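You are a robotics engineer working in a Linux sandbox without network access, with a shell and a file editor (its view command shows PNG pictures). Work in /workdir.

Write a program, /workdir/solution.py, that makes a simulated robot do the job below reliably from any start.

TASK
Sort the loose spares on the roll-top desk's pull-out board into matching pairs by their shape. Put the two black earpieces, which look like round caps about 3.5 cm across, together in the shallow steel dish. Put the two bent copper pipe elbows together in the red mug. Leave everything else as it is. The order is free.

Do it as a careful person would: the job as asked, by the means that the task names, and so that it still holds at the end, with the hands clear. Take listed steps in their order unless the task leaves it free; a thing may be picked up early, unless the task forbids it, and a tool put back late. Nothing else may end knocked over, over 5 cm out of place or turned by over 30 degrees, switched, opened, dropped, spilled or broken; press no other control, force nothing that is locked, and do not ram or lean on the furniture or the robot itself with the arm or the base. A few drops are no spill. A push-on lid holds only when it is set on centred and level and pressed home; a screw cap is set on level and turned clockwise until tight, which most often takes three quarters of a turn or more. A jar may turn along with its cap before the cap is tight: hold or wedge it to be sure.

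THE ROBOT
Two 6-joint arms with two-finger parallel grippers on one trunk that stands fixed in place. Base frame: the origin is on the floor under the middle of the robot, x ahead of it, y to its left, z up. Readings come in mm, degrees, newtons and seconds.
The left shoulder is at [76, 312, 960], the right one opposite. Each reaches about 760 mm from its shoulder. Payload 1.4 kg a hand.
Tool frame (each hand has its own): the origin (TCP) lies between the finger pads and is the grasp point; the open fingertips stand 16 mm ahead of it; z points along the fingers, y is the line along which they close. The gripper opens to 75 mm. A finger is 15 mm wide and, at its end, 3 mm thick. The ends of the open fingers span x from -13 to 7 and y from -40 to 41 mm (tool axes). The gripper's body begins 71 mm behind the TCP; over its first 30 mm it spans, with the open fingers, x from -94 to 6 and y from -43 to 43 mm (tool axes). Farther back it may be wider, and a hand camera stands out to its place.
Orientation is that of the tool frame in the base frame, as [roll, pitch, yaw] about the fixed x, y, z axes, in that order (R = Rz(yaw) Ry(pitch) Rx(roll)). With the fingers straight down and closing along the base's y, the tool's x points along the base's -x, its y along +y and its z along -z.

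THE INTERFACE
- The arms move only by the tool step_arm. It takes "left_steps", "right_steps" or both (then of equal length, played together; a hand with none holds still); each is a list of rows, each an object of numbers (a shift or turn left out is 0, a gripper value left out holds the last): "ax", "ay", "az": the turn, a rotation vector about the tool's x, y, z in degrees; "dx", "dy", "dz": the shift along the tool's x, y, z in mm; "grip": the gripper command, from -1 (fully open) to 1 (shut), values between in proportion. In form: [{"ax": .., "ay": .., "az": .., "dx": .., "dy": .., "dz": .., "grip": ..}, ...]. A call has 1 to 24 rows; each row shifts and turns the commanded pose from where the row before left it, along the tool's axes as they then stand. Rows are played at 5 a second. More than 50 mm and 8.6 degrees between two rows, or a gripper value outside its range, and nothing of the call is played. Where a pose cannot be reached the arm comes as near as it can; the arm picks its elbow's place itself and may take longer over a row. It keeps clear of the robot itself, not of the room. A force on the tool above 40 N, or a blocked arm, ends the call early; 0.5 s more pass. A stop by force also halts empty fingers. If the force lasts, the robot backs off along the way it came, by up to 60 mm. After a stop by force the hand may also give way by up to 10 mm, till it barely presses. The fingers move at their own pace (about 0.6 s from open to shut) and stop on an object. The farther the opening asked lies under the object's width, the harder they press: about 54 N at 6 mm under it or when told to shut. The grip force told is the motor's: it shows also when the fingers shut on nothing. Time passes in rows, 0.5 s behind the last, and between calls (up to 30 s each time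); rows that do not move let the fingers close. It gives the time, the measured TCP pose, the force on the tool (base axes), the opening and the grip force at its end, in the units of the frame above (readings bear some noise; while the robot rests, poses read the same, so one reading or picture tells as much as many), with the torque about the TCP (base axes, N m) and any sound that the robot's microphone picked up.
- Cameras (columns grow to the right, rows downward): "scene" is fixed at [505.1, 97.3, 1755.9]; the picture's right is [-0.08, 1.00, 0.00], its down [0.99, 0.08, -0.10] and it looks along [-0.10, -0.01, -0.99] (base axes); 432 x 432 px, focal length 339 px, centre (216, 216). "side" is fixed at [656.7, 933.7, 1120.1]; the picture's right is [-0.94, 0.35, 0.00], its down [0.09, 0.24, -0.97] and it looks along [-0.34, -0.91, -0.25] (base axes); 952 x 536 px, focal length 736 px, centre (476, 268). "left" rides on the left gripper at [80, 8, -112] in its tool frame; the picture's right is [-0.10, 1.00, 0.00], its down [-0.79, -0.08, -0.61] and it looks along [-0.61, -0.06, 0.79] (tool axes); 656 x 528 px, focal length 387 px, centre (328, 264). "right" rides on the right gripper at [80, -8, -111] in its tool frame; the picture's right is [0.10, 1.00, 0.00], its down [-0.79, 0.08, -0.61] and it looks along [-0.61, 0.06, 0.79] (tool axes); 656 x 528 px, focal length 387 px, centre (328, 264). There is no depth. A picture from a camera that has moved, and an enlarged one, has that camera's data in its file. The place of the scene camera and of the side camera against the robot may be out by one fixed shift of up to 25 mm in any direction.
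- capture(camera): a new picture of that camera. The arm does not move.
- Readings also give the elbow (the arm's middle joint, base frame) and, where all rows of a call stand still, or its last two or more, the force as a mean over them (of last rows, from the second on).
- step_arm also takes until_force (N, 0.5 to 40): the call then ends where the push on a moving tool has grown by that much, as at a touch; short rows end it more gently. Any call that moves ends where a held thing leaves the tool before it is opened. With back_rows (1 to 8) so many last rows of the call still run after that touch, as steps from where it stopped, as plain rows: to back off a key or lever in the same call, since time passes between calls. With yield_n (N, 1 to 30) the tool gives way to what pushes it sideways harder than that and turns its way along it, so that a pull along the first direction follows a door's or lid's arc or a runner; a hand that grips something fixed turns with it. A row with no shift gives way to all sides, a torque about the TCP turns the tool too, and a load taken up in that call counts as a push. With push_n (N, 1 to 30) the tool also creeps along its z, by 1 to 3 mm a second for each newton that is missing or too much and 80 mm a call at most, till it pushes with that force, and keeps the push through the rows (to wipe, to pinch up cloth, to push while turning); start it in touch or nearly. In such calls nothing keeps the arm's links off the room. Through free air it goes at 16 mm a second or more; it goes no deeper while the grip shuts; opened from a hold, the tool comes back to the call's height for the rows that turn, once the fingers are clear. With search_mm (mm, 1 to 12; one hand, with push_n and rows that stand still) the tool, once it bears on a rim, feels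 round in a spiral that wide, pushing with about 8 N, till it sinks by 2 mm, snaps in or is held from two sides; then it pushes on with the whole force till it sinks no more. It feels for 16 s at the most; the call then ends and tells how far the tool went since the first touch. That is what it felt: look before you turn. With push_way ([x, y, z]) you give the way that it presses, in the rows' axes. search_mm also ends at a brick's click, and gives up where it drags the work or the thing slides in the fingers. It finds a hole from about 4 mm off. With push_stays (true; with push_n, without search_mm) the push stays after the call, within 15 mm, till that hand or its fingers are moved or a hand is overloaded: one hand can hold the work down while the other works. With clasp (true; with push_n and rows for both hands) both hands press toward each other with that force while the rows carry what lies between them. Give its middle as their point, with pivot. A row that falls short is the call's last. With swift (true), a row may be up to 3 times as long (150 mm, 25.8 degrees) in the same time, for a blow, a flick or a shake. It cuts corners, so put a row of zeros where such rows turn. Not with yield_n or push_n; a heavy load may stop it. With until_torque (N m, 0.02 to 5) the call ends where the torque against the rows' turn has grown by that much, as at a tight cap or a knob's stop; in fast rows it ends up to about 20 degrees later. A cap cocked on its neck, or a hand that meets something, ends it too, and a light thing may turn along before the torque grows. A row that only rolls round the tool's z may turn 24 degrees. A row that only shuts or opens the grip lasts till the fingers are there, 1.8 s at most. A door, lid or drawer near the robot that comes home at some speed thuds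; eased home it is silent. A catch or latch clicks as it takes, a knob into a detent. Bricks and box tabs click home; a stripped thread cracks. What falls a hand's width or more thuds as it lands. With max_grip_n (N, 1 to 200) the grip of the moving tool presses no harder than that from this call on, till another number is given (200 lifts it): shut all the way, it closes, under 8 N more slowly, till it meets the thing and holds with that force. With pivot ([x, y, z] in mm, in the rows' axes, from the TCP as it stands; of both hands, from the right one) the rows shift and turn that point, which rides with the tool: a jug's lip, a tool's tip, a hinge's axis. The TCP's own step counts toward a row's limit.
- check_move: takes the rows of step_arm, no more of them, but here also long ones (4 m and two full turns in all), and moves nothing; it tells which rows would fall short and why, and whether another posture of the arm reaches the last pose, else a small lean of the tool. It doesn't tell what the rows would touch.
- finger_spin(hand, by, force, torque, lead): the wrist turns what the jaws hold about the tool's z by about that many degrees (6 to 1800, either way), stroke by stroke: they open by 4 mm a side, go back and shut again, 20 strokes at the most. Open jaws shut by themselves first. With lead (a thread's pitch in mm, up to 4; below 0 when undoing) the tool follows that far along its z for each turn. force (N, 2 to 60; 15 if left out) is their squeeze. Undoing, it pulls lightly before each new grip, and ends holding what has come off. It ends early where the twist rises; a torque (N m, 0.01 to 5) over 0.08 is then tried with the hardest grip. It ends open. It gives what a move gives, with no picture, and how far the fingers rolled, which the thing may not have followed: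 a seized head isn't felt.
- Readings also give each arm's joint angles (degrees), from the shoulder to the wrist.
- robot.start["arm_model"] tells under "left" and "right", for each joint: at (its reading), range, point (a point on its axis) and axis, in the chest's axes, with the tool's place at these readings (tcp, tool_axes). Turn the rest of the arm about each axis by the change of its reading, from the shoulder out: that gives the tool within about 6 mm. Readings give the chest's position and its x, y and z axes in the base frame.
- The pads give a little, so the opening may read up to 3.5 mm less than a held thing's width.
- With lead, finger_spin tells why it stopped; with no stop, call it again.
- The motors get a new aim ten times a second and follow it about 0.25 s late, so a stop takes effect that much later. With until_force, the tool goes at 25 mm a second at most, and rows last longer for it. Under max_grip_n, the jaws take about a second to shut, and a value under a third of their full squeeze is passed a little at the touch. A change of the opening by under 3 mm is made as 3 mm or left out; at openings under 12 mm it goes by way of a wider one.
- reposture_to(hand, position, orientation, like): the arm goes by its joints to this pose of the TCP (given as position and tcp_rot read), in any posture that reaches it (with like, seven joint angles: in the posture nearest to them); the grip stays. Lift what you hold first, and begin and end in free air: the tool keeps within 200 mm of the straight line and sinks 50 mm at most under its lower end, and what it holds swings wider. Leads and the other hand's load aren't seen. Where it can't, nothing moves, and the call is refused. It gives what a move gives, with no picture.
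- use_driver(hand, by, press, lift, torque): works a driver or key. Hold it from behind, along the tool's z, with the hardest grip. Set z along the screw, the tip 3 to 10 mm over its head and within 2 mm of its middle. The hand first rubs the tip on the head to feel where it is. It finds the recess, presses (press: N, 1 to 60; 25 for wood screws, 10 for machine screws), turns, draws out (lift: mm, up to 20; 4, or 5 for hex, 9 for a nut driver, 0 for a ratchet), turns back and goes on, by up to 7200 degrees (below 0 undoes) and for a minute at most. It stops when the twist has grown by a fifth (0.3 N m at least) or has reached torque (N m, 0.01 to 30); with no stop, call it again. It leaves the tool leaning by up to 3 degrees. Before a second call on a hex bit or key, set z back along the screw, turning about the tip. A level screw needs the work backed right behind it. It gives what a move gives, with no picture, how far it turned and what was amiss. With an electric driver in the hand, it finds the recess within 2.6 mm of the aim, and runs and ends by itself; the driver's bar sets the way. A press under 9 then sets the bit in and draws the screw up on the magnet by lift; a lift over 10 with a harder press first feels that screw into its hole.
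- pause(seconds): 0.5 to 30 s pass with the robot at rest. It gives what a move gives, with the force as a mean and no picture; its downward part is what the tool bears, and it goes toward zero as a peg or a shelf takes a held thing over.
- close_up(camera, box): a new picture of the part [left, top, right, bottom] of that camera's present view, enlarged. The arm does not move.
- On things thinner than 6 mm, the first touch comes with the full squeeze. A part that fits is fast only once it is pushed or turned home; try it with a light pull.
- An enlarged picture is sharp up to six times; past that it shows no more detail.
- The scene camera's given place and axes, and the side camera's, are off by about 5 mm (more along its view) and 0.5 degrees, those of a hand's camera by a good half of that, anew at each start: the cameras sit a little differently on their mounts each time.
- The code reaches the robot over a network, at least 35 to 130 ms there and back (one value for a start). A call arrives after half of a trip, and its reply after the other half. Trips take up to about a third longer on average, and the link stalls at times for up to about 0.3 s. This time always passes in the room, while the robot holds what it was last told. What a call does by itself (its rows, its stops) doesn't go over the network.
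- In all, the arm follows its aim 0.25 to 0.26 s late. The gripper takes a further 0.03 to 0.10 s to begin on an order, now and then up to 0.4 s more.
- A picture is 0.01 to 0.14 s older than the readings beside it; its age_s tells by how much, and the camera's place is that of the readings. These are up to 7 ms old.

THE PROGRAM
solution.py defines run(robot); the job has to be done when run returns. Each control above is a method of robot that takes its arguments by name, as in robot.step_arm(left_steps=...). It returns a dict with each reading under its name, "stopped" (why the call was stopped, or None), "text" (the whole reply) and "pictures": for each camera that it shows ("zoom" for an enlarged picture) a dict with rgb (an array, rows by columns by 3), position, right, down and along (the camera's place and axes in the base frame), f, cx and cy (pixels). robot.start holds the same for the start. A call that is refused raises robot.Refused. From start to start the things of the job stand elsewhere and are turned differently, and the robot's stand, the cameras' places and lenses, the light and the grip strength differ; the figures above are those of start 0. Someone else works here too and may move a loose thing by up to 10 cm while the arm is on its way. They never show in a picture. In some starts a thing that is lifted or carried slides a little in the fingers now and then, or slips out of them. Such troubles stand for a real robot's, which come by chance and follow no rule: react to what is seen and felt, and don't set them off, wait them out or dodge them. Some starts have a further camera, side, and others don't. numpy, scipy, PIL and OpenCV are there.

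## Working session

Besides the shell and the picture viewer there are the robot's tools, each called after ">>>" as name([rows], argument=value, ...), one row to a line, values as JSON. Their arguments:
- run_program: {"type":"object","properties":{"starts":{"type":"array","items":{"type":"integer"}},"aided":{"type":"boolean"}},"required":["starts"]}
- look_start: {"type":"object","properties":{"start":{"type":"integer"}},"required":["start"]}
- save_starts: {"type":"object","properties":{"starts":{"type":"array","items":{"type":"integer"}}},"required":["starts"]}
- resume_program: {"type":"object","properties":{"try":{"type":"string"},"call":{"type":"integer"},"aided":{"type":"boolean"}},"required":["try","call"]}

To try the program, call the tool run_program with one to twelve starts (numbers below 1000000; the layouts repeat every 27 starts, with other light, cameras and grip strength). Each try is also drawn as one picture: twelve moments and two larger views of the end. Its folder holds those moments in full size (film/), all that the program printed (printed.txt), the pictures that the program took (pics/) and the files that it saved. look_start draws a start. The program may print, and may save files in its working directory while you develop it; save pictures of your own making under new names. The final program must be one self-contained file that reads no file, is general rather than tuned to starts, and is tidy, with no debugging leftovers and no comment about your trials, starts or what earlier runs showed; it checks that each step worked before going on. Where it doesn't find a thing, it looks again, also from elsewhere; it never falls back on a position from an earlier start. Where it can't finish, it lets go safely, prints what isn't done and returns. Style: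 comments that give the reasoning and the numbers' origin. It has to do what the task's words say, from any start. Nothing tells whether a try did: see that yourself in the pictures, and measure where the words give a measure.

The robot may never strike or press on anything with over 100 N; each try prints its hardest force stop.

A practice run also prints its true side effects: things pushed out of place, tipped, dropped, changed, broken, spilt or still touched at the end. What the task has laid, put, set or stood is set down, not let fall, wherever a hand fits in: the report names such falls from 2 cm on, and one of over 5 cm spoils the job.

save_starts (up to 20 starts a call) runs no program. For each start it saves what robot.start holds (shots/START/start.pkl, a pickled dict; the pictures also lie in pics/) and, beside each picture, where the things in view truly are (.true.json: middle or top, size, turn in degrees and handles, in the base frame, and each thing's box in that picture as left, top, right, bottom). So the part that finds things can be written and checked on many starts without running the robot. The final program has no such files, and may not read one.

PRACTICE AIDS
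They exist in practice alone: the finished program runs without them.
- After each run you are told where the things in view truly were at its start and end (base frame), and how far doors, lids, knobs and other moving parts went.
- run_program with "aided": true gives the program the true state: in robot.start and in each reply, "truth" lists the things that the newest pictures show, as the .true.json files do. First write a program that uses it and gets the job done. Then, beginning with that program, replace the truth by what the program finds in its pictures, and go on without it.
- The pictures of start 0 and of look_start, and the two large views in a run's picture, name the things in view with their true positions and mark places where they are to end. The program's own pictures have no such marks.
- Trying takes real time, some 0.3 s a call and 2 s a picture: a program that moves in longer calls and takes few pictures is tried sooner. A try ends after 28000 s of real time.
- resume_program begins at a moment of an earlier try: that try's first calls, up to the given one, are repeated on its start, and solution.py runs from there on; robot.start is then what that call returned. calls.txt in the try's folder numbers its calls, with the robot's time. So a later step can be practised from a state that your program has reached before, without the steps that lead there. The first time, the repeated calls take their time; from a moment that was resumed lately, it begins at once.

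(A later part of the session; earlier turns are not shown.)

```bash
cd /workdir && cat src/a_head.py src/b_arm.py src/c_view.py
```

```text
"""Sorts the spares on the pull-out board: earpieces into the dish, elbows into the mug.

How it works
  * The scene camera's close-ups are joined into one picture from above. It gives the
    places of all things, and serves as a map of the board's grain and the mat's grid.
  * The joint readings miss the hand's true pose by degrees, so each hand picture is laid
    over that map. This tells where the hand really is, and the readings are corrected.
  * With its fingers straight down an arm reaches only the front of the board. Every grasp
    and release is therefore chosen among many leaning poses, by reach and by clearance
    between a point model of the hand and a model of the desk and the things on it.
  * The thing is looked at again just before it is taken, and so is its container before
    it is let go. After each thing the board is surveyed anew, and what is left is done next.

Units are mm, degrees and newtons, in the base frame as the scene camera gives it.
"""
import copy
from itertools import islice
from types import SimpleNamespace

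import cv2
import numpy as np
from scipy.spatial.transform import Rotation


class Interrupted(Exception):
    """A step did not go as planned and has to be begun anew."""


# ---------------------------------------------------------------- small geometry

UP = np.array([0.0, 0.0, 1.0])


def rot(axis, degrees):
    """Rotation matrices about axis 0, 1 or 2, for any array of angles."""
    angle = np.radians(np.asarray(degrees, float))
    i, j = (axis + 1) % 3, (axis + 2) % 3
    R = np.zeros(angle.shape + (3, 3))
    R[..., axis, axis] = 1
    R[..., i, i] = R[..., j, j] = np.cos(angle)
    R[..., j, i] = np.sin(angle)
    R[..., i, j] = -np.sin(angle)
    return R


def turn(vector):
    """Rotation matrices from rotation vectors in degrees."""
    return Rotation.from_rotvec(vector, degrees=True).as_matrix()


def turn_of(R):
    return Rotation.from_matrix(R).as_rotvec(degrees=True)


def norm(v):
    return np.sqrt(np.einsum("...i,...i->...", v, v))


def unit(v):
    return v / (norm(v)[..., None] + 1e-9)


def apply(R, v):
    """R times v, for stacks of either."""
    return np.einsum("...ij,...j->...i", R, v)


def placed(points, p, R):
    """Points of a body at each of the poses p, R."""
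    return points @ np.swapaxes(R, -1, -2) + p[..., None, :]


def combinations(*values):
    """All combinations of the values, one column for each argument."""
    return np.stack(np.meshgrid(*values, indexing="ij"), -1).reshape(-1, len(values)).astype(float)


def ring(rx, ry, z, count=24):
    angle = np.arange(count) * 2 * np.pi / count
    return np.column_stack([rx * np.cos(angle), ry * np.sin(angle), np.full(count, z)])


def climb(score, x, steps, rounds=4):
    """Pattern search: the nearby x of highest score, with the steps halved each round."""
    x, steps = np.array(x, float), np.array(steps, float)
    moves = combinations(*[(0, -1, 1)] * len(x))
    for _ in range(rounds):
        for _ in range(12):
            scores = score(x + moves * steps)
            best = int(np.argmax(scores))
            x = x + moves[best] * steps
            if best == 0:
                break
        steps = steps / 2
    return x, float(scores[best])


def search(cost, low, high):
    """The x of least cost in a box: random samples, then ever closer ones around the best."""
    random = np.random.default_rng(0)
    low, high = np.array(low, float), np.array(high, float)
    x = random.uniform(low, high, (24000, len(low)))
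    costs = cost(x)
    for spread in (0.12, 0.08, 0.06, 0.04, 0.025, 0.015):
        best = np.argsort(costs)[:24]
        new = x[random.choice(best, 700)] + spread * (high - low) * random.normal(size=(700, len(low)))
        new = np.clip(new, low, high)
        x, costs = np.concatenate([x[best], new]), np.concatenate([costs[best], cost(new)])
    return x[np.argmin(costs)], float(costs.min())


def short_of(value, wanted, scale):
    """The cost of a value under the wanted one: 1 for a shortfall of scale, and growing by the square."""
    return (np.maximum(wanted - value, 0) / scale) ** 2


# ---------------------------------------------------------------- arm and hand
# Link sizes and joint ranges are those of robot.start["arm_model"], without its idle third
# joint: base, shoulder, elbow, wrist pitch, wrist yaw, roll. The two arms mirror each other.

SIDE = {"left": 1, "right": -1}
JOINT_LOW = np.array([-148, -88, 20, -88, 2, -118.0])   # the elbow is straight at 13.8
JOINT_HIGH = np.array([173, 118, 175, 88, 178, 118.0])
SHOULDER_OUT, UPPER_ARM, FOREARM, WRIST = 20.0, 264.0, np.array([-60.0, 0, 245]), 73.8
WRIST_TO_TCP = np.array([44.0, 0, 166.5])
FINGERS_DOWN = np.diag([-1.0, 1, -1])
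FULL_OPENING = 75.0


def arm_base(hand):
    return np.array([60.0, 300 * SIDE[hand], 960])


def forward(hand, q):
    """The tool's pose at the joint angles q."""
    side = SIDE[hand]
    base = rot(2, -side * q[..., 0])
    upper = base @ rot(1, q[..., 1])
    fore = upper @ rot(1, q[..., 2])
    wrist = fore @ rot(1, q[..., 3])
    R = wrist @ rot(1, -180) @ rot(0, side * (q[..., 4] - 90)) @ rot(2, side * q[..., 5]) @ FINGERS_DOWN
    p = (arm_base(hand) + SHOULDER_OUT * base[..., 0] + UPPER_ARM * upper[..., 2] + fore @ FOREARM
         + WRIST * wrist[..., 2] + R @ WRIST_TO_TCP)
    return p, R


def wrist_at(hand, p, R):
    """The arm's heading, the wrist's three angles, and its place out and up from the shoulder."""
    wrist = p - R @ WRIST_TO_TCP - arm_base(hand)
    heading = np.degrees(np.arctan2(wrist[..., 1], wrist[..., 0]))
    M = rot(2, -heading) @ R @ FINGERS_DOWN
    pitch = np.arctan2(M[..., 0, 2], M[..., 2, 2]) + np.pi
    yaw = np.arcsin(np.clip(-M[..., 1, 2], -1, 1))
    roll = np.arctan2(M[..., 1, 0], M[..., 1, 1])
    out = norm(wrist[..., :2]) - SHOULDER_OUT - WRIST * np.sin(pitch)
    return heading, pitch, yaw, roll, out, wrist[..., 2] - WRIST * np.cos(pitch)


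def inverse(hand, p, R):
    """The joint angles of a pose; NaN where the arm is too short."""
    heading, pitch, yaw, roll, out, up = wrist_at(hand, p, R)
    side, length = SIDE[hand], norm(FOREARM)
    cosine = (out ** 2 + up ** 2 - UPPER_ARM ** 2 - length ** 2) / (2 * UPPER_ARM * length)
    bend = np.arccos(np.where(np.abs(cosine) <= 1, cosine, np.nan))
    shoulder = np.arctan2(out, up) - np.arctan2(length * np.sin(bend), UPPER_ARM + length * np.cos(bend))
    elbow = bend + np.arctan2(-FOREARM[0], FOREARM[2])
    angles = np.degrees([shoulder, elbow, pitch - shoulder - elbow, np.pi / 2 + side * yaw, side * roll])
    return np.stack([-side * heading, *angles], -1)


def joint_margin(q):
    """Degrees to the nearest joint limit; far below zero for a pose out of reach."""
    return np.nan_to_num(np.minimum(q - JOINT_LOW, JOINT_HIGH - q).min(-1), nan=-99)


# A finger is a wedge, measured in pictures from the side: its edge toward the camera is
# straight, at x = 7. Rows: z in the tool frame, x of the slanting edge, thickness.
FINGER = np.array([(-70, -95, 22), (-56, -95, 22), (-47, -95, 19), (-41, -75, 17), (-34, -57, 14),
                   (-24, -44, 11.4), (-12, -33, 6.8), (8, -13, 3.3), (16, -4, 1.6)])
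FINGER_FRONT, FINGER_TIP = 7.0, 16.0
BODY = combinations((-94, 7), (-43, 43), (-101, -66))


def finger_points(spacing):
    """Points on the skin of the finger on the +y side, with its pad at y = 0."""
    points = []
    z = FINGER_TIP
    while z > FINGER[0, 0]:
        back, thickness = (np.interp(z, FINGER[:, 0], FINGER[:, i]) for i in (1, 2))
        step = spacing * (1 + (FINGER_TIP - z) / 50)  # finest at the tips, where room is tightest
        xs = np.linspace(back, FINGER_FRONT, int((FINGER_FRONT - back) / (1.5 * step)) + 2)
        points += [(x, thickness, z) for x in xs] + [(x, 0, z) for x in xs[[0, -1]]]
        z -= step
    points = np.array(points)
    points[:, 0] = np.minimum(points[:, 0], 4 + 0.7 * (FINGER_TIP - points[:, 2]))  # the corner is rounded
    return points


def pad_margin(point):
    """How far a point of the tool frame lies inside the outline of the pads."""
    x, _, z = np.moveaxis(point, -1, 0)
    return np.minimum(np.minimum(FINGER_FRONT - x, FINGER_TIP - z), (x - z + 21) / np.sqrt(2))


def body_points(hand, spacing):
    """Points on the gripper's body, its motor, the wrist, and the camera on its rod."""
    box = combinations(*[np.linspace(low, high, int((high - low) / spacing) + 2)
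                         for low, high in zip(BODY[0], BODY[-1])])
    shell = box[np.any((box == BODY[0]) | (box == BODY[-1]), 1)]
    motor = [ring(36, 36, z, 8) + (-44, 0, 0) for z in (-120, -160, -200)]
    camera = np.array([83, 8 * SIDE[hand], -115])
    rod = [np.array([-10, 0, -125]) * (1 - t) + camera * t + (0, y, 7) for t in (0.3, 0.5, 0.7) for y in (-6, 6)]
    return np.concatenate([shell, *motor, rod, camera + combinations(*[(-12, 12)] * 3) @ rot(1, 37.7)])


class HandShape:
    def __init__(self, hand, spacing):
        self.finger, self.body = finger_points(spacing), body_points(hand, 4 * spacing)

    def fingers(self, opening):
        """The points of both fingers, for one opening or for an array of them."""
        one = self.finger + np.multiply.outer(opening, [(0, 0.5, 0)])
        return np.concatenate([one, one * (1, -1, 1)], -2)


def hand_hulls(opening):
    """Convex parts, in the tool frame, that together cover what the hand camera sees of the hand."""
    hulls = [BODY]
    for side in (1, -1):
        for levels in (FINGER[:7], FINGER[6:]):
            hulls.append(np.array([(x, side * (opening / 2 + y), z) for z, back, thickness in levels
                                   for x in (back, FINGER_FRONT) for y in (0, thickness)]))
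    return hulls


# ---------------------------------------------------------------- pictures

def blur(image, sigma):
    return cv2.GaussianBlur(np.asarray(image, np.float32), (0, 0), sigma)


def disc(radius):
    return cv2.getStructuringElement(cv2.MORPH_ELLIPSE, (2 * int(radius) + 1,) * 2)


def grown(mask, radius):
    return cv2.dilate(mask.astype(np.uint8), disc(radius)) > 0


def shrunk(mask, radius):
    return cv2.erode(mask.astype(np.uint8), disc(radius)) > 0


def ramp(value, low, high):
    return np.clip((value - low) / (high - low), 0, 1)


def fill_hull(mask, pixels, value):
    hull = cv2.convexHull(np.clip(pixels.reshape(-1, 2), -8000, 8000).round().astype(np.int32))
    cv2.fillConvexPoly(mask, hull, value)


def plane_grid(centre, half_x, half_y, step):
    """Points of a level plane, rows along x and columns along y."""
    x, y = np.meshgrid(np.arange(-half_x, half_x, step), np.arange(-half_y, half_y, step), indexing="ij")
    return np.dstack([x, y, 0 * x]) + centre


class View:
    """A picture with its camera.

    Colours are judged by "red" = log(R / G), which shading leaves alone. Against grey things
    the mat lies about 0.16 lower, the wood 0.3 higher, copper 0.6 and the mug 0.7 or more.
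    "yellow" = log(G / B) tells copper from the mug's glaze, "grey" is the log of the
    brightness, and "free" marks the pixels that show the room and not the hand.
    """

    def __init__(self, picture):
        self.rgb = picture["rgb"]
        self.pos = np.array(picture["position"], float)
        axes = np.column_stack([picture["right"], picture["down"], picture["along"]])
        self.R = Rotation.from_matrix(axes).as_matrix()
        self.f = picture["f"]
        self.centre = np.array([picture["cx"], picture["cy"]]) - 0.5
        self.size = np.array(self.rgb.shape[1::-1])
        # The 6 counts that are added keep the grain of dark pixels from blowing up in the log.
        smooth = blur(self.rgb, 0.7) + 6
        self.red = np.log(smooth[..., 0] / smooth[..., 1])
        self.yellow = np.log(smooth[..., 1] / smooth[..., 2])
        self.grey = np.log(smooth.mean(2))
        self.free = np.ones(self.red.shape, np.float32)

    def glaze(self):
        """1 where the picture shows the mug's red, which has less yellow in it than wood or copper."""
        return ramp(self.red - self.yellow, 0.35, 0.6)

    def moved(self, pivot, x):
        """A copy whose camera is turned by x[3:] about the pivot and shifted by x[:3]."""
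        view = copy.copy(self)
        view.pos, view.R = pivot + x[:3] + turn(x[3:]) @ (self.pos - pivot), turn(x[3:]) @ self.R
        return view

    def project(self, points):
        local = (points - self.pos) @ self.R
        return self.centre + self.f * local[..., :2] / np.maximum(local[..., 2:], 1)

    def rays(self, pixels):
        xy = (pixels - self.centre) / self.f
        return np.concatenate([xy, np.ones_like(xy[..., :1])], -1) @ self.R.T

    def on_plane(self, pixels, z):
        rays = self.rays(pixels)
        return self.pos + rays * (z - self.pos[2]) / rays[..., 2:]

    def sample(self, points, *images):
        """The images' values where the points (a 2-d array of them) show; 0 outside."""
        pixels = self.project(points).astype(np.float32)
        return [cv2.remap(image, pixels, None, cv2.INTER_LINEAR) for image in images]


def close_up(robot, view, point, half):
    """An enlarged scene picture that shows half mm to each side of the point."""
    middle = view.project(point)
    reach = half * view.f / norm(point - view.pos)
    low = np.clip(middle - reach, 0, view.size - 2 * reach - 1)
    box = [int(v) for v in (*low, *(low + 2 * reach))]
    return View(robot.close_up(camera="scene", box=box)["pictures"]["zoom"])


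def joined(views, centre, step=0.6):
    """One picture straight down from the place that the views share, step mm to the pixel."""
    points = plane_grid(centre, 210, 300, step)
    colour = np.zeros(points.shape, np.float32)
    total = np.zeros(points.shape[:2], np.float32)
    for view in views:
        pixels = view.project(points)
        # Seams are blended over 30 px, and an enlarged picture outweighs the whole one.
        weight = np.clip(np.minimum(pixels, view.size - 1 - pixels).min(-1), 0, 30) * (view.f / 1000) ** 4
        colour += view.sample(points, view.rgb)[0] * weight[..., None]
        total += weight
    pos = views[0].pos
    cy, cx = (pos - points[0, 0])[:2] / step + 0.5
    top = View(dict(rgb=colour / (total[..., None] + 1e-9), position=pos, right=(0, 1, 0), down=(1, 0, 0),
                    along=(0, 0, -1), f=(pos[2] - centre[2]) / step, cx=cx, cy=cy))
    top.free = shrunk(total > 0, 3).astype(np.float32)
    return top
```

```bash
cd /workdir && cat src/d_board.py src/e_things.py
```

```text
# ---------------------------------------------------------------- the board

DESK_HEIGHT_GUESS = 740  # a usual desk height; it only aims the first close-ups
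GRID_PITCH = 10.0        # the cutting mat's centimetre grid
MAT_THICKNESS = 3.0
DESK_EDGE = 276.0        # from the board's front edge to the desk top that overhangs it, as measured


def find_mat(robot):
    """The mat's rough middle: a green patch of about A4 size with red wood around it."""
    view = View(robot.capture(camera="scene")["pictures"]["scene"])
    points = plane_grid(np.array([575, 0, DESK_HEIGHT_GUESS]), 400, 600, 5)
    red, free = view.sample(points, view.red, view.free)
    red = np.where(free > 0.99, red, np.median(view.red))
    contrast = cv2.blur(red, (90, 62)) - cv2.blur(red, (58, 40))
    if contrast.max() < 0.11:  # half of what the mat gives
        raise Interrupted("the scene camera does not show the mat")
    return points.reshape(-1, 3)[np.argmax(contrast)]


def look_from_above(robot, mat):
    """Six close-ups, which cover the board however the camera is turned, joined to one picture."""
    whole = View(robot.capture(camera="scene")["pictures"]["scene"])
    tiles = [close_up(robot, whole, mat + (dx, dy, 0), 122) for dx in (-105, 65) for dy in (-185, -10, 165)]
    return joined([whole] + tiles, mat + (-20, -10, 0))


class Board:
    """Height, place and edges of the board. Its own frame starts at the front right corner."""

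    def __init__(self, top, mat):
        points = plane_grid(mat, 100, 145, 0.5)
        red, grey = top.sample(points, top.red, top.grey)
        self.mat_red = float(np.percentile(red, 25))
        green = shrunk(red < self.mat_red + 0.08, 4)
        self.mat_grey = float(np.median(grey[green]))
        # The camera's height is known only to 3 cm; the grid's apparent pitch gives it to 1 mm.
        lines = np.clip(grey - blur(grey, 4), -0.1, 0.3) * green
        spectrum = np.abs(np.fft.rfft2(lines - lines[green].mean() * green, (2048, 2048)))
        fx, fy = np.meshgrid(np.fft.fftfreq(2048, 0.5), np.fft.rfftfreq(2048, 0.5), indexing="ij")
        frequency = np.hypot(fx, fy) * GRID_PITCH / 3  # the third harmonic is the more exact
        power = spectrum ** 2 * (np.abs(frequency - 1) < 0.08)
        power *= power > 0.2 * power.max()
        scale = (power * frequency).sum() / power.sum()
        self.mat = top.pos + (mat - top.pos) * scale
        self.mat_z = self.mat[2]
        self.z = self.mat_z - MAT_THICKNESS

        points = plane_grid(self.mat - (0, 0, MAT_THICKNESS), 215, 300, 1.0)
        red, free = top.sample(points, top.red, top.free)
        rise_x, rise_y = np.gradient(blur(np.minimum(red, self.mat_red + 0.5), 1.5))
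        seen = shrunk(free > 0.99, 6)
        rise_x, rise_y = rise_x * seen, rise_y * seen
        # An edge is where the red rises from floor to wood along most of a line outside the mat.
        front = [points[np.argmax(np.median(rise_x[:105, c - 70:c + 70], 1)), c] for c in (190, 400)]
        self.R = rot(2, np.degrees(np.arctan2(front[0][0] - front[1][0], front[1][1] - front[0][1])))
        right = points[170, np.argmax(np.median(rise_y[60:280, :145], 0))]
        left = points[170, 455 + np.argmin(np.median(rise_y[60:280, 455:], 0))]
        self.corner = right + self.R[:, 0] * ((front[0] - right) @ self.R[:, 0])
        self.width = float((left - right) @ self.R[:, 1])
        self.wood_red = float(np.median(red[int(front[0][0] - points[0, 0, 0]) + 10:, 150:450][:40]))

    def local(self, points):
        return (points - self.corner) @ self.R

    def point(self, local):
        return np.asarray(local, float) @ self.R.T + self.corner

    def inside(self, points):
        """How far the points lie inside the edges of the board's open part."""
        x, y, _ = np.moveaxis(self.local(points), -1, 0)
        return np.minimum(np.minimum(x, DESK_EDGE - x), np.minimum(y, self.width - y))

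    def surface_height(self, point, dish):
        if dish and dish.off_axis(point) < dish.sighted_radius:
            return dish.floor
        return self.mat_z if np.all(np.abs(self.local(point) - self.local(self.mat))[:2] < (100, 145)) else self.z


# ---------------------------------------------------------------- the things
# All sizes were measured in enlarged pictures. A thing's pose is p and R; p is its middle
# (an elbow's: the point where the axes of its legs meet; a container's: the rim's middle).

GLAZE_RED = 1.0  # nothing but the mug is this red


class Thing:
    """A shape whose outline can be fitted to a picture.

    In its true place the outline scores 0.7 to 1. It has to score least_score to count as
    still there, and sure_score, more than chance gives anywhere, to count as newly found.
    The leeway is how far a hand picture is expected to show it off. A spare that has
    fallen may rest rolled about its x axis by one of the angles in rolls.
    """

    leeway = (1.5, 1.5, 1.0)

    def __init__(self, p, yaw=0.0, roll=0.0):
        self.p, self.R, self.roll, self.score = np.array(p, float), rot(2, yaw) @ rot(0, roll), roll, 0.0

    @property
    def yaw(self):
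        return float(np.degrees(np.arctan2(self.R[1, 0], self.R[0, 0])))

    @property
    def middle(self):
        return self.p

    def surface(self):
        return placed(self.points, self.p, self.R)

    def bodies(self):
        """Convex parts that cover it."""
        return [self.surface()]

    def overlaps(self, other):
        """Things can't lie 6 mm deep in each other: such a pair is two fits to one thing."""
        return other.distance(self.surface()).min() < -6 or norm(self.middle - other.middle) < 15

    def match(self, view, p, R, gap):
        """How well the picture shows the outline at these poses (up to 1), and the part in sight."""
        edge, outward = self.outline(view.pos, p, R)
        inside = view.sample(edge - gap * outward, view.red, view.grey, view.free)
        outside = view.sample(edge + gap * outward, view.red, view.grey, view.free)
        counted = norm(outward) > 0
        weight = inside[2] * outside[2] * counted / np.maximum(counted.sum(-1, keepdims=True), 1)
        evidence = np.tanh(self.contrast(inside[0] - outside[0], inside[1] - outside[1], outside[0] > GLAZE_RED))
        seen = weight.sum(1)
        return (evidence * weight).sum(1) / np.maximum(seen, 0.4), seen

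    def fitted(self, view, reach, yaw_reach):
        """A copy at the best place within reach mm and yaw_reach degrees, at the same height."""
        def score(x, gap):
            return self.match(view, self.p + x * (1, 1, 0), rot(2, x[:, 2]) @ self.R, gap)[0]

        shifts = np.arange(-reach, reach + 0.1, 3.0)
        coarse = combinations(shifts, shifts, np.arange(-yaw_reach, yaw_reach + 0.1, 15))
        x = coarse[np.argmax(score(coarse, 3.0))]
        x, _ = climb(lambda x: score(x, 2.5), x, (2, 2, 8 * bool(yaw_reach)), 2)
        x, best = climb(lambda x: score(x, 1.3), x, (1, 1, 4 * bool(yaw_reach)), 3)
        found = copy.copy(self)
        found.p, found.R, found.score = self.p + x * (1, 1, 0), rot(2, x[2]) @ self.R, best
        return found

    def settled(self, view, shifts, axis, pivot):
        """A copy that has slid along the shifts (rows of mm) and turned about the axis to fit the picture.

        Small moves are preferred: one picture tells little about a move along the line of sight.
        """
        def poses(x):
            R = turn(x[:, -1:] * axis)
            return pivot + x[:, :-1] @ shifts + R @ (self.p - pivot), R @ self.R

        def score(x, gap):
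            return self.match(view, *poses(x), gap)[0] - 0.02 * norm(x) ** 2

        coarse = combinations(*[np.arange(-3, 3.1, 0.75)] * (len(shifts) + 1))
        x, best = climb(lambda x: score(x, 1.5), coarse[np.argmax(score(coarse, 2.5))], [0.4] * coarse.shape[1], 3)
        found = copy.copy(self)
        (found.p,), (found.R,) = poses(x[None])
        found.score = best
        return found


class Elbow(Thing):
    """An 18 mm pipe. Its legs run along x and y and end 31 mm from where their axes meet."""

    name = "copper elbow"
    radius, leg, bend = 9.0, 31.0, 11.0
    span = 33.0
    rolls = (90, 45, 135)  # one leg stands up, or leans on something
    grip_force = 35.0
    least_score, sure_score = 0.48, 0.6
    tolerated_tilt = 10.0  # of the closing line; the lower finger then still gets under the pipe's middle
    _angles = np.radians([0, 22.5, 45, 67.5, 90])
    axis = np.array([(x, 0, 0) for x in (31, 27, 23, 19, 15)]
                    + list(np.column_stack([11 - 11 * np.sin(_angles), 11 - 11 * np.cos(_angles), 0 * _angles]))
                    + [(0, y, 0) for y in (15, 19, 23, 27, 31)], float)
    along = unit(np.gradient(axis, axis=0))
    _round = ring(radius, radius, 0, 8)
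    points = (axis[::2, None] + _round[:, :1] * np.cross(along, UP)[::2, None] + _round[:, 1:2] * UP).reshape(-1, 3)

    @property
    def middle(self):
        return self.p + self.R @ (8, 8, 0)

    @property
    def holds(self):
        """Ways to hold it: point, direction of closing, width, cost.

        Across either leg, or along a lying one from its flat end to the back of the bend,
        which leaves less room for error.
        """
        holds = [(22, 0, 0, 90, 18, 0), (0, 22, 0, 0, 18, 0), (11, 4, 0, 0, 40, 3), (4, 11, 0, 90, 40, 3)]
        return np.array(holds[:3] if self.roll else holds)

    def outline(self, eye, p, R):
        axis, along = placed(self.axis, p, R), placed(self.along, 0 * p, R)
        sight = unit(axis - eye)
        side = unit(np.cross(along, sight))
        edge, outward = [axis[:, 1:-1] + s * self.radius * side[:, 1:-1] for s in (1, -1)], []
        outward += [side[:, 1:-1], -side[:, 1:-1]]
        for end, sign in ((0, -1), (-1, 1)):
            # Of an end's circle, the half that bulges out in the picture belongs to the outline.
            tip = sign * along[:, end]
            out = unit(tip - sight[:, end] * (tip * sight[:, end]).sum(-1, keepdims=True))
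            bulge = np.cross(tip, side[:, end])
            bulge = bulge * np.sign((bulge * out).sum(-1, keepdims=True))
            across = np.array([-0.7, -0.35, 0, 0.35, 0.7])[:, None]
            edge.append(axis[:, end, None] + self.radius * (across * side[:, end, None]
                                                            + np.sqrt(1 - across ** 2) * bulge[:, None]))
            outward.append(np.repeat(out[:, None], len(across), 1))
        edge, outward = np.concatenate(edge, 1), np.concatenate(outward, 1)
        # In a low view one leg stands before the other; edges with pipe just outside them don't count.
        rays, inner = unit(edge + 2 * outward - eye), axis[:, 2:-2] - eye
        passing = (norm(inner)[:, None] ** 2 - (rays @ np.swapaxes(inner, 1, 2)) ** 2).min(-1)
        return edge, outward * (passing > self.radius ** 2)[..., None]

    @staticmethod
    def contrast(red, grey, on_glaze):
        """Copper is redder than all around it but the mug's glaze."""
        return np.where(on_glaze, -red, red) / 0.2

    def distance(self, points):
        x, y, z = np.moveaxis((points - self.p) @ self.R, -1, 0)
        far, near = np.maximum(x, y), np.minimum(x, y)
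        in_bend = np.hypot(x - self.bend, y - self.bend) - self.bend
        radial = np.hypot(np.where(far < self.bend, in_bend, near), z) - self.radius
        return box_distance(radial, far - self.leg)


class Earpiece(Thing):
    """An oval barrel, 45 by 35 mm and 25 mm high, long along x, with a 13 mm button on top."""

    name = "earpiece"
    half_height, span = 12.5, 23.0
    # An oval held at its ends tends to twist out, so that way costs more.
    holds = np.array([(0, 0, -2, 90, 35, 0), (0, 0, -2, 0, 45, 4)])
    rolls = (180,)
    grip_force = 20.0  # plenty for its weight, and gentle on plastic
    tolerated_tilt = 16.0
    least_score, sure_score = 0.52, 0.6
    # Width (as a share of the widest) against height.
    profile = ((0.72, -12.5), (0.92, -8.0), (1.0, -2.5), (0.9, 4.0), (0.72, 9.5), (0.35, 12.5))
    points = np.concatenate([ring(22.5 * width, 17.5 * width, z, 16) for width, z in profile])

    def outline(self, eye, p, R):
        sight = unit(p - eye)
        side = unit(np.cross(sight, (1.0, 0.3, 0.2)))
        circle = ring(1, 1, 0, 28)
        outward = circle[:, :1] * side[:, None] + circle[:, 1:2] * np.cross(sight, side)[:, None]
        # The outline passes through the farthest point of the body in each direction.
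        n = outward @ R
        width, height = np.array(self.profile).T
        oval = np.hypot(22.5 * n[..., 0], 17.5 * n[..., 1]) + 1e-6
        level = np.argmax(oval[..., None] * width + n[..., 2:] * height, -1)
        farthest = np.stack([22.5 ** 2 * n[..., 0] * width[level] / oval,
                             17.5 ** 2 * n[..., 1] * width[level] / oval, height[level]], -1)
        # From above the button is lighter than the body, so its edge counts with the sides swapped.
        button = ring(1, 1, 0, 12)
        inward = placed(-button, 0 * p, R) * ((sight * R[..., 2]).sum(-1) < -0.8)[:, None, None]
        return (np.concatenate([placed(farthest, p, R), placed(6.5 * button + self.half_height * UP, p, R)], 1),
                np.concatenate([outward, inward], 1))

    @staticmethod
    def contrast(red, grey, on_glaze):
        return np.abs(red) / 0.12 - grey / 0.4

    def distance(self, points):
        x, y, z = np.moveaxis((points - self.p) @ self.R, -1, 0)
        width, height = np.array(self.profile).T
        level = np.hypot(x / 22.5, y / 17.5) + 1e-6
        radial = np.hypot(x, y) * (1 - np.interp(z, height, width) / level)
        return box_distance(radial, np.abs(z) - self.half_height)


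class Container(Thing):
    """Round, open at the top, and found by its rim."""

    least_score, sure_score, leeway = 0.6, 0.72, (3.0, 3.0, 3.0)

    def outline(self, eye, p, R):
        outward = ring(1, 1, 0, 60)
        return p[:, None] + self.sighted_radius * outward, outward

    def off_axis(self, points):
        return norm((points - self.p)[..., :2])


class Dish(Container):
    name = "steel dish"
    height, span, sighted_radius = 42.0, 77.0, 75.0
    points = np.concatenate([ring(76, 76, 0), ring(68, 68, -height)])

    @property
    def floor(self):
        return self.p[2] - 28.5

    @staticmethod
    def contrast(red, grey, on_glaze):
        return np.abs(red) / 0.12 + np.abs(grey) / 0.6

    def distance(self, points):
        """To the wall, which flares from 64 mm radius at the foot to 74 mm at the rim."""
        z = points[..., 2] - self.p[2]
        radius = np.interp(z, (-self.height, 0), (64, 74))
        return box_distance(np.abs(self.off_axis(points) - radius) - 2.5, z)


class Mug(Container):
    """Its x axis points along the handle. The edge sighted is that of the white inside."""

    name = "red mug"
    height, span, sighted_radius, inner_radius = 96.0, 81.0, 37.7, 34.5
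    points = np.concatenate([ring(41, 41, 0), ring(43, 43, -height)])
    handle = combinations((38, 80), (-9, 9), (-8, -80))
    loop = np.array([(x, y, z) for x, z in ((47, -18), (54, -17), (61, -19), (67, -24), (71, -32), (72, -42), (69, -53),
                                            (63, -63), (55, -71), (47, -76)) for y in (-4, 0, 4)])

    @property
    def floor(self):
        return self.p[2] - self.height + 9

    def bodies(self):
        return [self.surface(), placed(self.handle, self.p, self.R)]

    def outline(self, eye, p, R):
        """Edges with the red glaze on their outer side: the lip where it faces the eye, and the two flanks."""
        edge, outward = super().outline(eye, p, R)
        facing = ((outward + UP) * unit(eye - edge)).sum(-1, keepdims=True) > 0.45
        edges, ways = [edge], [(outward - 0.8 * UP) * facing]
        towards = (eye - p) * (1, 1, 0)
        cosine = np.minimum(41 / norm(towards), 1)[:, None]
        for side in (1, -1):
            flank = cosine * unit(towards) + side * np.sqrt(1 - cosine ** 2) * np.cross(UP, unit(towards))
            edges.append((p + 41 * flank)[:, None] - np.arange(6, 31, 6)[:, None] * UP)
            ways.append(np.repeat((-flank * (cosine < 0.6))[:, None], 5, 1))
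        return np.concatenate(edges, 1), np.concatenate(ways, 1)

    @staticmethod
    def contrast(red, grey, on_glaze):
        return -red / 0.3

    def distance(self, points):
        x, y, z = np.moveaxis((points - self.p) @ self.R, -1, 0)
        # The mug may stand 4 degrees aslant on the mat's edge, so the wall thickens downward.
        wall = box_distance(np.abs(np.hypot(x, y) - 37.5) - 2.5 + 0.04 * np.minimum(z, 0), z - 1)
        return np.minimum(wall, box_distance(np.abs(x - 59) - 21, np.abs(y) - 9, z + 8))


class Clutter(Thing):
    """A thing that has to stay: the box around its patch, as high as the highest of the tools."""

    height = 18.0

    def __init__(self, patch):
        centre, size, yaw = cv2.minAreaRect(patch[:, :2].astype(np.float32))
        super().__init__((*centre, patch[0, 2]), yaw)
        self.half = np.array([*size, self.height]) / 2 + 1
        self.points, self.span = combinations(*[(-1, 1)] * 3) * self.half, norm(self.half)

    def distance(self, points):
        return box_distance(*np.moveaxis(np.abs((points - self.p) @ self.R) - self.half, -1, 0))


def box_distance(*sides):
    """Signed distance to the region where all the given signed distances are negative."""
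    outside = np.sqrt(sum(np.maximum(side, 0) ** 2 for side in sides))
    deepest = sides[0]
    for side in sides[1:]:
        deepest = np.maximum(deepest, side)
    return outside + np.minimum(deepest, 0)


def peaks(score, points, lowest, apart, count):
    """The points of the highest scores above lowest, at least apart mm from each other."""
    score, found = score.copy(), []
    while len(found) < count and score.max() > lowest:
        found.append(points.reshape(-1, 3)[np.argmax(score)])
        score[norm(points - found[-1]) < apart] = lowest
    return found


def mean_in(image, outer, inner=0):
    """The image's mean over a disc or ring around each pixel."""
    kernel = disc(outer).astype(np.float32)
    if inner:
        kernel -= np.pad(disc(inner), int(outer) - int(inner))
    return cv2.filter2D(image.astype(np.float32), -1, kernel / kernel.sum(), borderType=cv2.BORDER_CONSTANT)


def surest(things):
    return max((thing for thing in things if thing.score > thing.sure_score), key=lambda thing: thing.score, default=None)


def hiding(view, *bodies):
    """A copy of the view in which the pixels that these convex bodies cover don't count."""
    view = copy.copy(view)
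    view.free = view.free.copy()
    for body in bodies:
        fill_hull(view.free, view.project(body), 0)
    return view


class Finder:
    """Finds the things anywhere on the board, in a picture of any camera whose pose is right.

    Colour gives a few candidates, and the fit of the outline decides. mat_red and mat_grey
    are the mat's levels in this picture, against which the colours are judged. A spare
    has to score higher than usual by the caution.
    """

    STEP = 2.0

    def __init__(self, board, view, mat_red, mat_grey, caution=0.0):
        self.board, self.view, self.mat_red, self.mat_grey, self.caution = board, view, mat_red, mat_grey, caution

    def layer(self, view, height):
        """The picture laid out on a level plane over the board."""
        points = self.board.point(plane_grid(np.array([150, self.board.width / 2, height]), 190, 270, self.STEP))
        red, yellow, grey, free = view.sample(points, view.red, view.yellow, view.grey, view.free)
        return points, red - self.mat_red, yellow, grey - self.mat_grey, free > 0.99

    def dish(self):
        points, red, _, _, free = self.layer(self.view, MAT_THICKNESS + Dish.height)
        steel = free * ramp(red, 0.02, 0.08) * ramp(red, 0.42, 0.32)
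        score = mean_in(steel, 35) - mean_in(steel, 46, 40)
        return surest([Dish(p).fitted(self.view, 18, 0) for p in peaks(score, points, 0.15, 30, 3)])

    def mug(self):
        points, red, _, _, free = self.layer(self.view, Mug.height)
        glaze = free * ramp(red, 0.55, 0.85)
        # A red ring around a white one; the middle is left out, as it may show copper.
        score = mean_in(glaze, 22, 19) * mean_in(free * ramp(red, 0.42, 0.32), 18, 15) ** 2
        mug = surest([Mug(p).fitted(self.view, 9, 0) for p in peaks(score, points, 0.02, 14, 8)])
        if mug:
            # The handle is where its loop shows the most glaze beside the mug's own body, or
            # else where the body would hide it.
            view, yaws = hiding(self.view, placed(mug.points * (1.1, 1.1, 1), mug.p, mug.R)), np.arange(0, 360, 4)
            glaze, = view.sample(placed(mug.loop, mug.p[None], rot(2, yaws)), np.where(view.free > 0, view.glaze(), np.float32(0.25)))
            mug.R = rot(2, yaws[np.argmax(glaze.sum(1))])
        return mug

    def elbows(self, dish, mug):
        view = hiding(self.view, *mug.bodies())
        points, red, _, _, free = self.layer(view, Elbow.radius)
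        on_board = self.board.inside(points) > -10
        around = cv2.medianBlur((255 * ramp(red, 0, 1)).astype(np.uint8), 31) / 255
        copper = (free & on_board & (red > 0.45)) * ramp(red - around, 0.08, 0.25)
        found = [self.best_fit(Elbow, view, seed, dish, range(0, 360, 45))
                 for seed in peaks(mean_in(copper, 9), points, 0.12, 25, 6)]
        glaze, = view.sample(points, view.glaze())
        return self.believed(found, view, points, free * ramp(red, 0.3, 0.5) * (1 - glaze), dish)

    def earpieces(self, dish, mug):
        view = hiding(self.view, mug.surface())
        points, red, _, grey, free = self.layer(view, Earpiece.half_height + MAT_THICKNESS)
        on_board = self.board.inside(points) > -5
        black = (free & on_board) * ramp(red, 0.02, 0.08) * ramp(red, 0.45, 0.35) * ramp(grey, 0.15, -0.15)
        found = [self.best_fit(Earpiece, view, seed, dish, range(0, 180, 45))
                 for seed in peaks(mean_in(black, 8), points, 0.4, 22, 6)]
        return self.believed(found, view, points, black, dish)

    def best_fit(self, kind, view, seed, dish, yaws):
        """The spare that fits best near the seed: lying flat, or else rolled, which needs a better score."""
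        fits = []
        for roll in (0, *kind.rolls):
            for yaw in yaws:
                spare = kind(np.zeros(3), yaw, roll)
                spare.p = np.append((seed - spare.middle)[:2], self.board.surface_height(seed, dish) - spare.surface()[:, 2].min())
                fits.append(spare.fitted(view, 15, 15))
                fits[-1].score -= 0.1 * bool(roll)
            best = max(fits, key=lambda spare: spare.score)
            if best.score > 0.8:
                break
        return best

    def believed(self, spares, view, points, colour, dish):
        """The fitted spares that are more than a chance likeness, the surest first.

        A scrap of outline is easily matched, so a fit counts in full only if most of the
        spare is in sight and its outline is filled with the right colour.
        """
        for spare in spares:
            filled = colour[spare.distance(points * (1, 1, 0) + spare.p[2] * UP) < -3]
            seen = spare.match(view, spare.p[None], spare.R[None], 3)[1][0]
            spare.score *= min(filled.sum() / max(0.7 * filled.size, 1), 1) * min(seen / 0.8, 1)
            if isinstance(spare, Earpiece) and dish.off_axis(spare.p) < dish.sighted_radius:
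                spare.score += 0.16  # black on steel differs in brightness only, and scores that much less
        # The dark inside of the dish's wall can pass for an earpiece.
        sure = [spare for spare in spares if spare.score > spare.sure_score + self.caution and dish.distance(spare.p) > 6]
        return sorted(sure, key=lambda spare: -spare.score)

    def copper_in(self, mug):
        """Where copper shows through the mug's mouth, on a millimetre grid."""
        points = plane_grid(mug.p, 40, 40, 1.0)
        red, free = self.view.sample(points, self.view.red, self.view.free)
        return (red - self.mat_red > 0.5) & (free > 0.99) & (mug.off_axis(points) < mug.inner_radius - 2)

    def clutter(self, known):
        """Whatever else lies there: patches over a centimetre wide that are neither mat nor wood."""
        view = hiding(self.view, *[body for thing in known for body in thing.bodies()])
        points, red, _, grey, free = self.layer(view, Clutter.height / 2)
        wood = self.board.wood_red - self.board.mat_red
        other = (red > 0.07) & (red < wood - 0.13) & shrunk(free, 1) & (self.board.inside(points) > 1)
        count, labels, stats, _ = cv2.connectedComponentsWithStats(grown(shrunk(other, 2), 2).astype(np.uint8))
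        return [Clutter(points[labels == i]) for i in range(1, count) if stats[i, cv2.CC_STAT_AREA] > 50]
```

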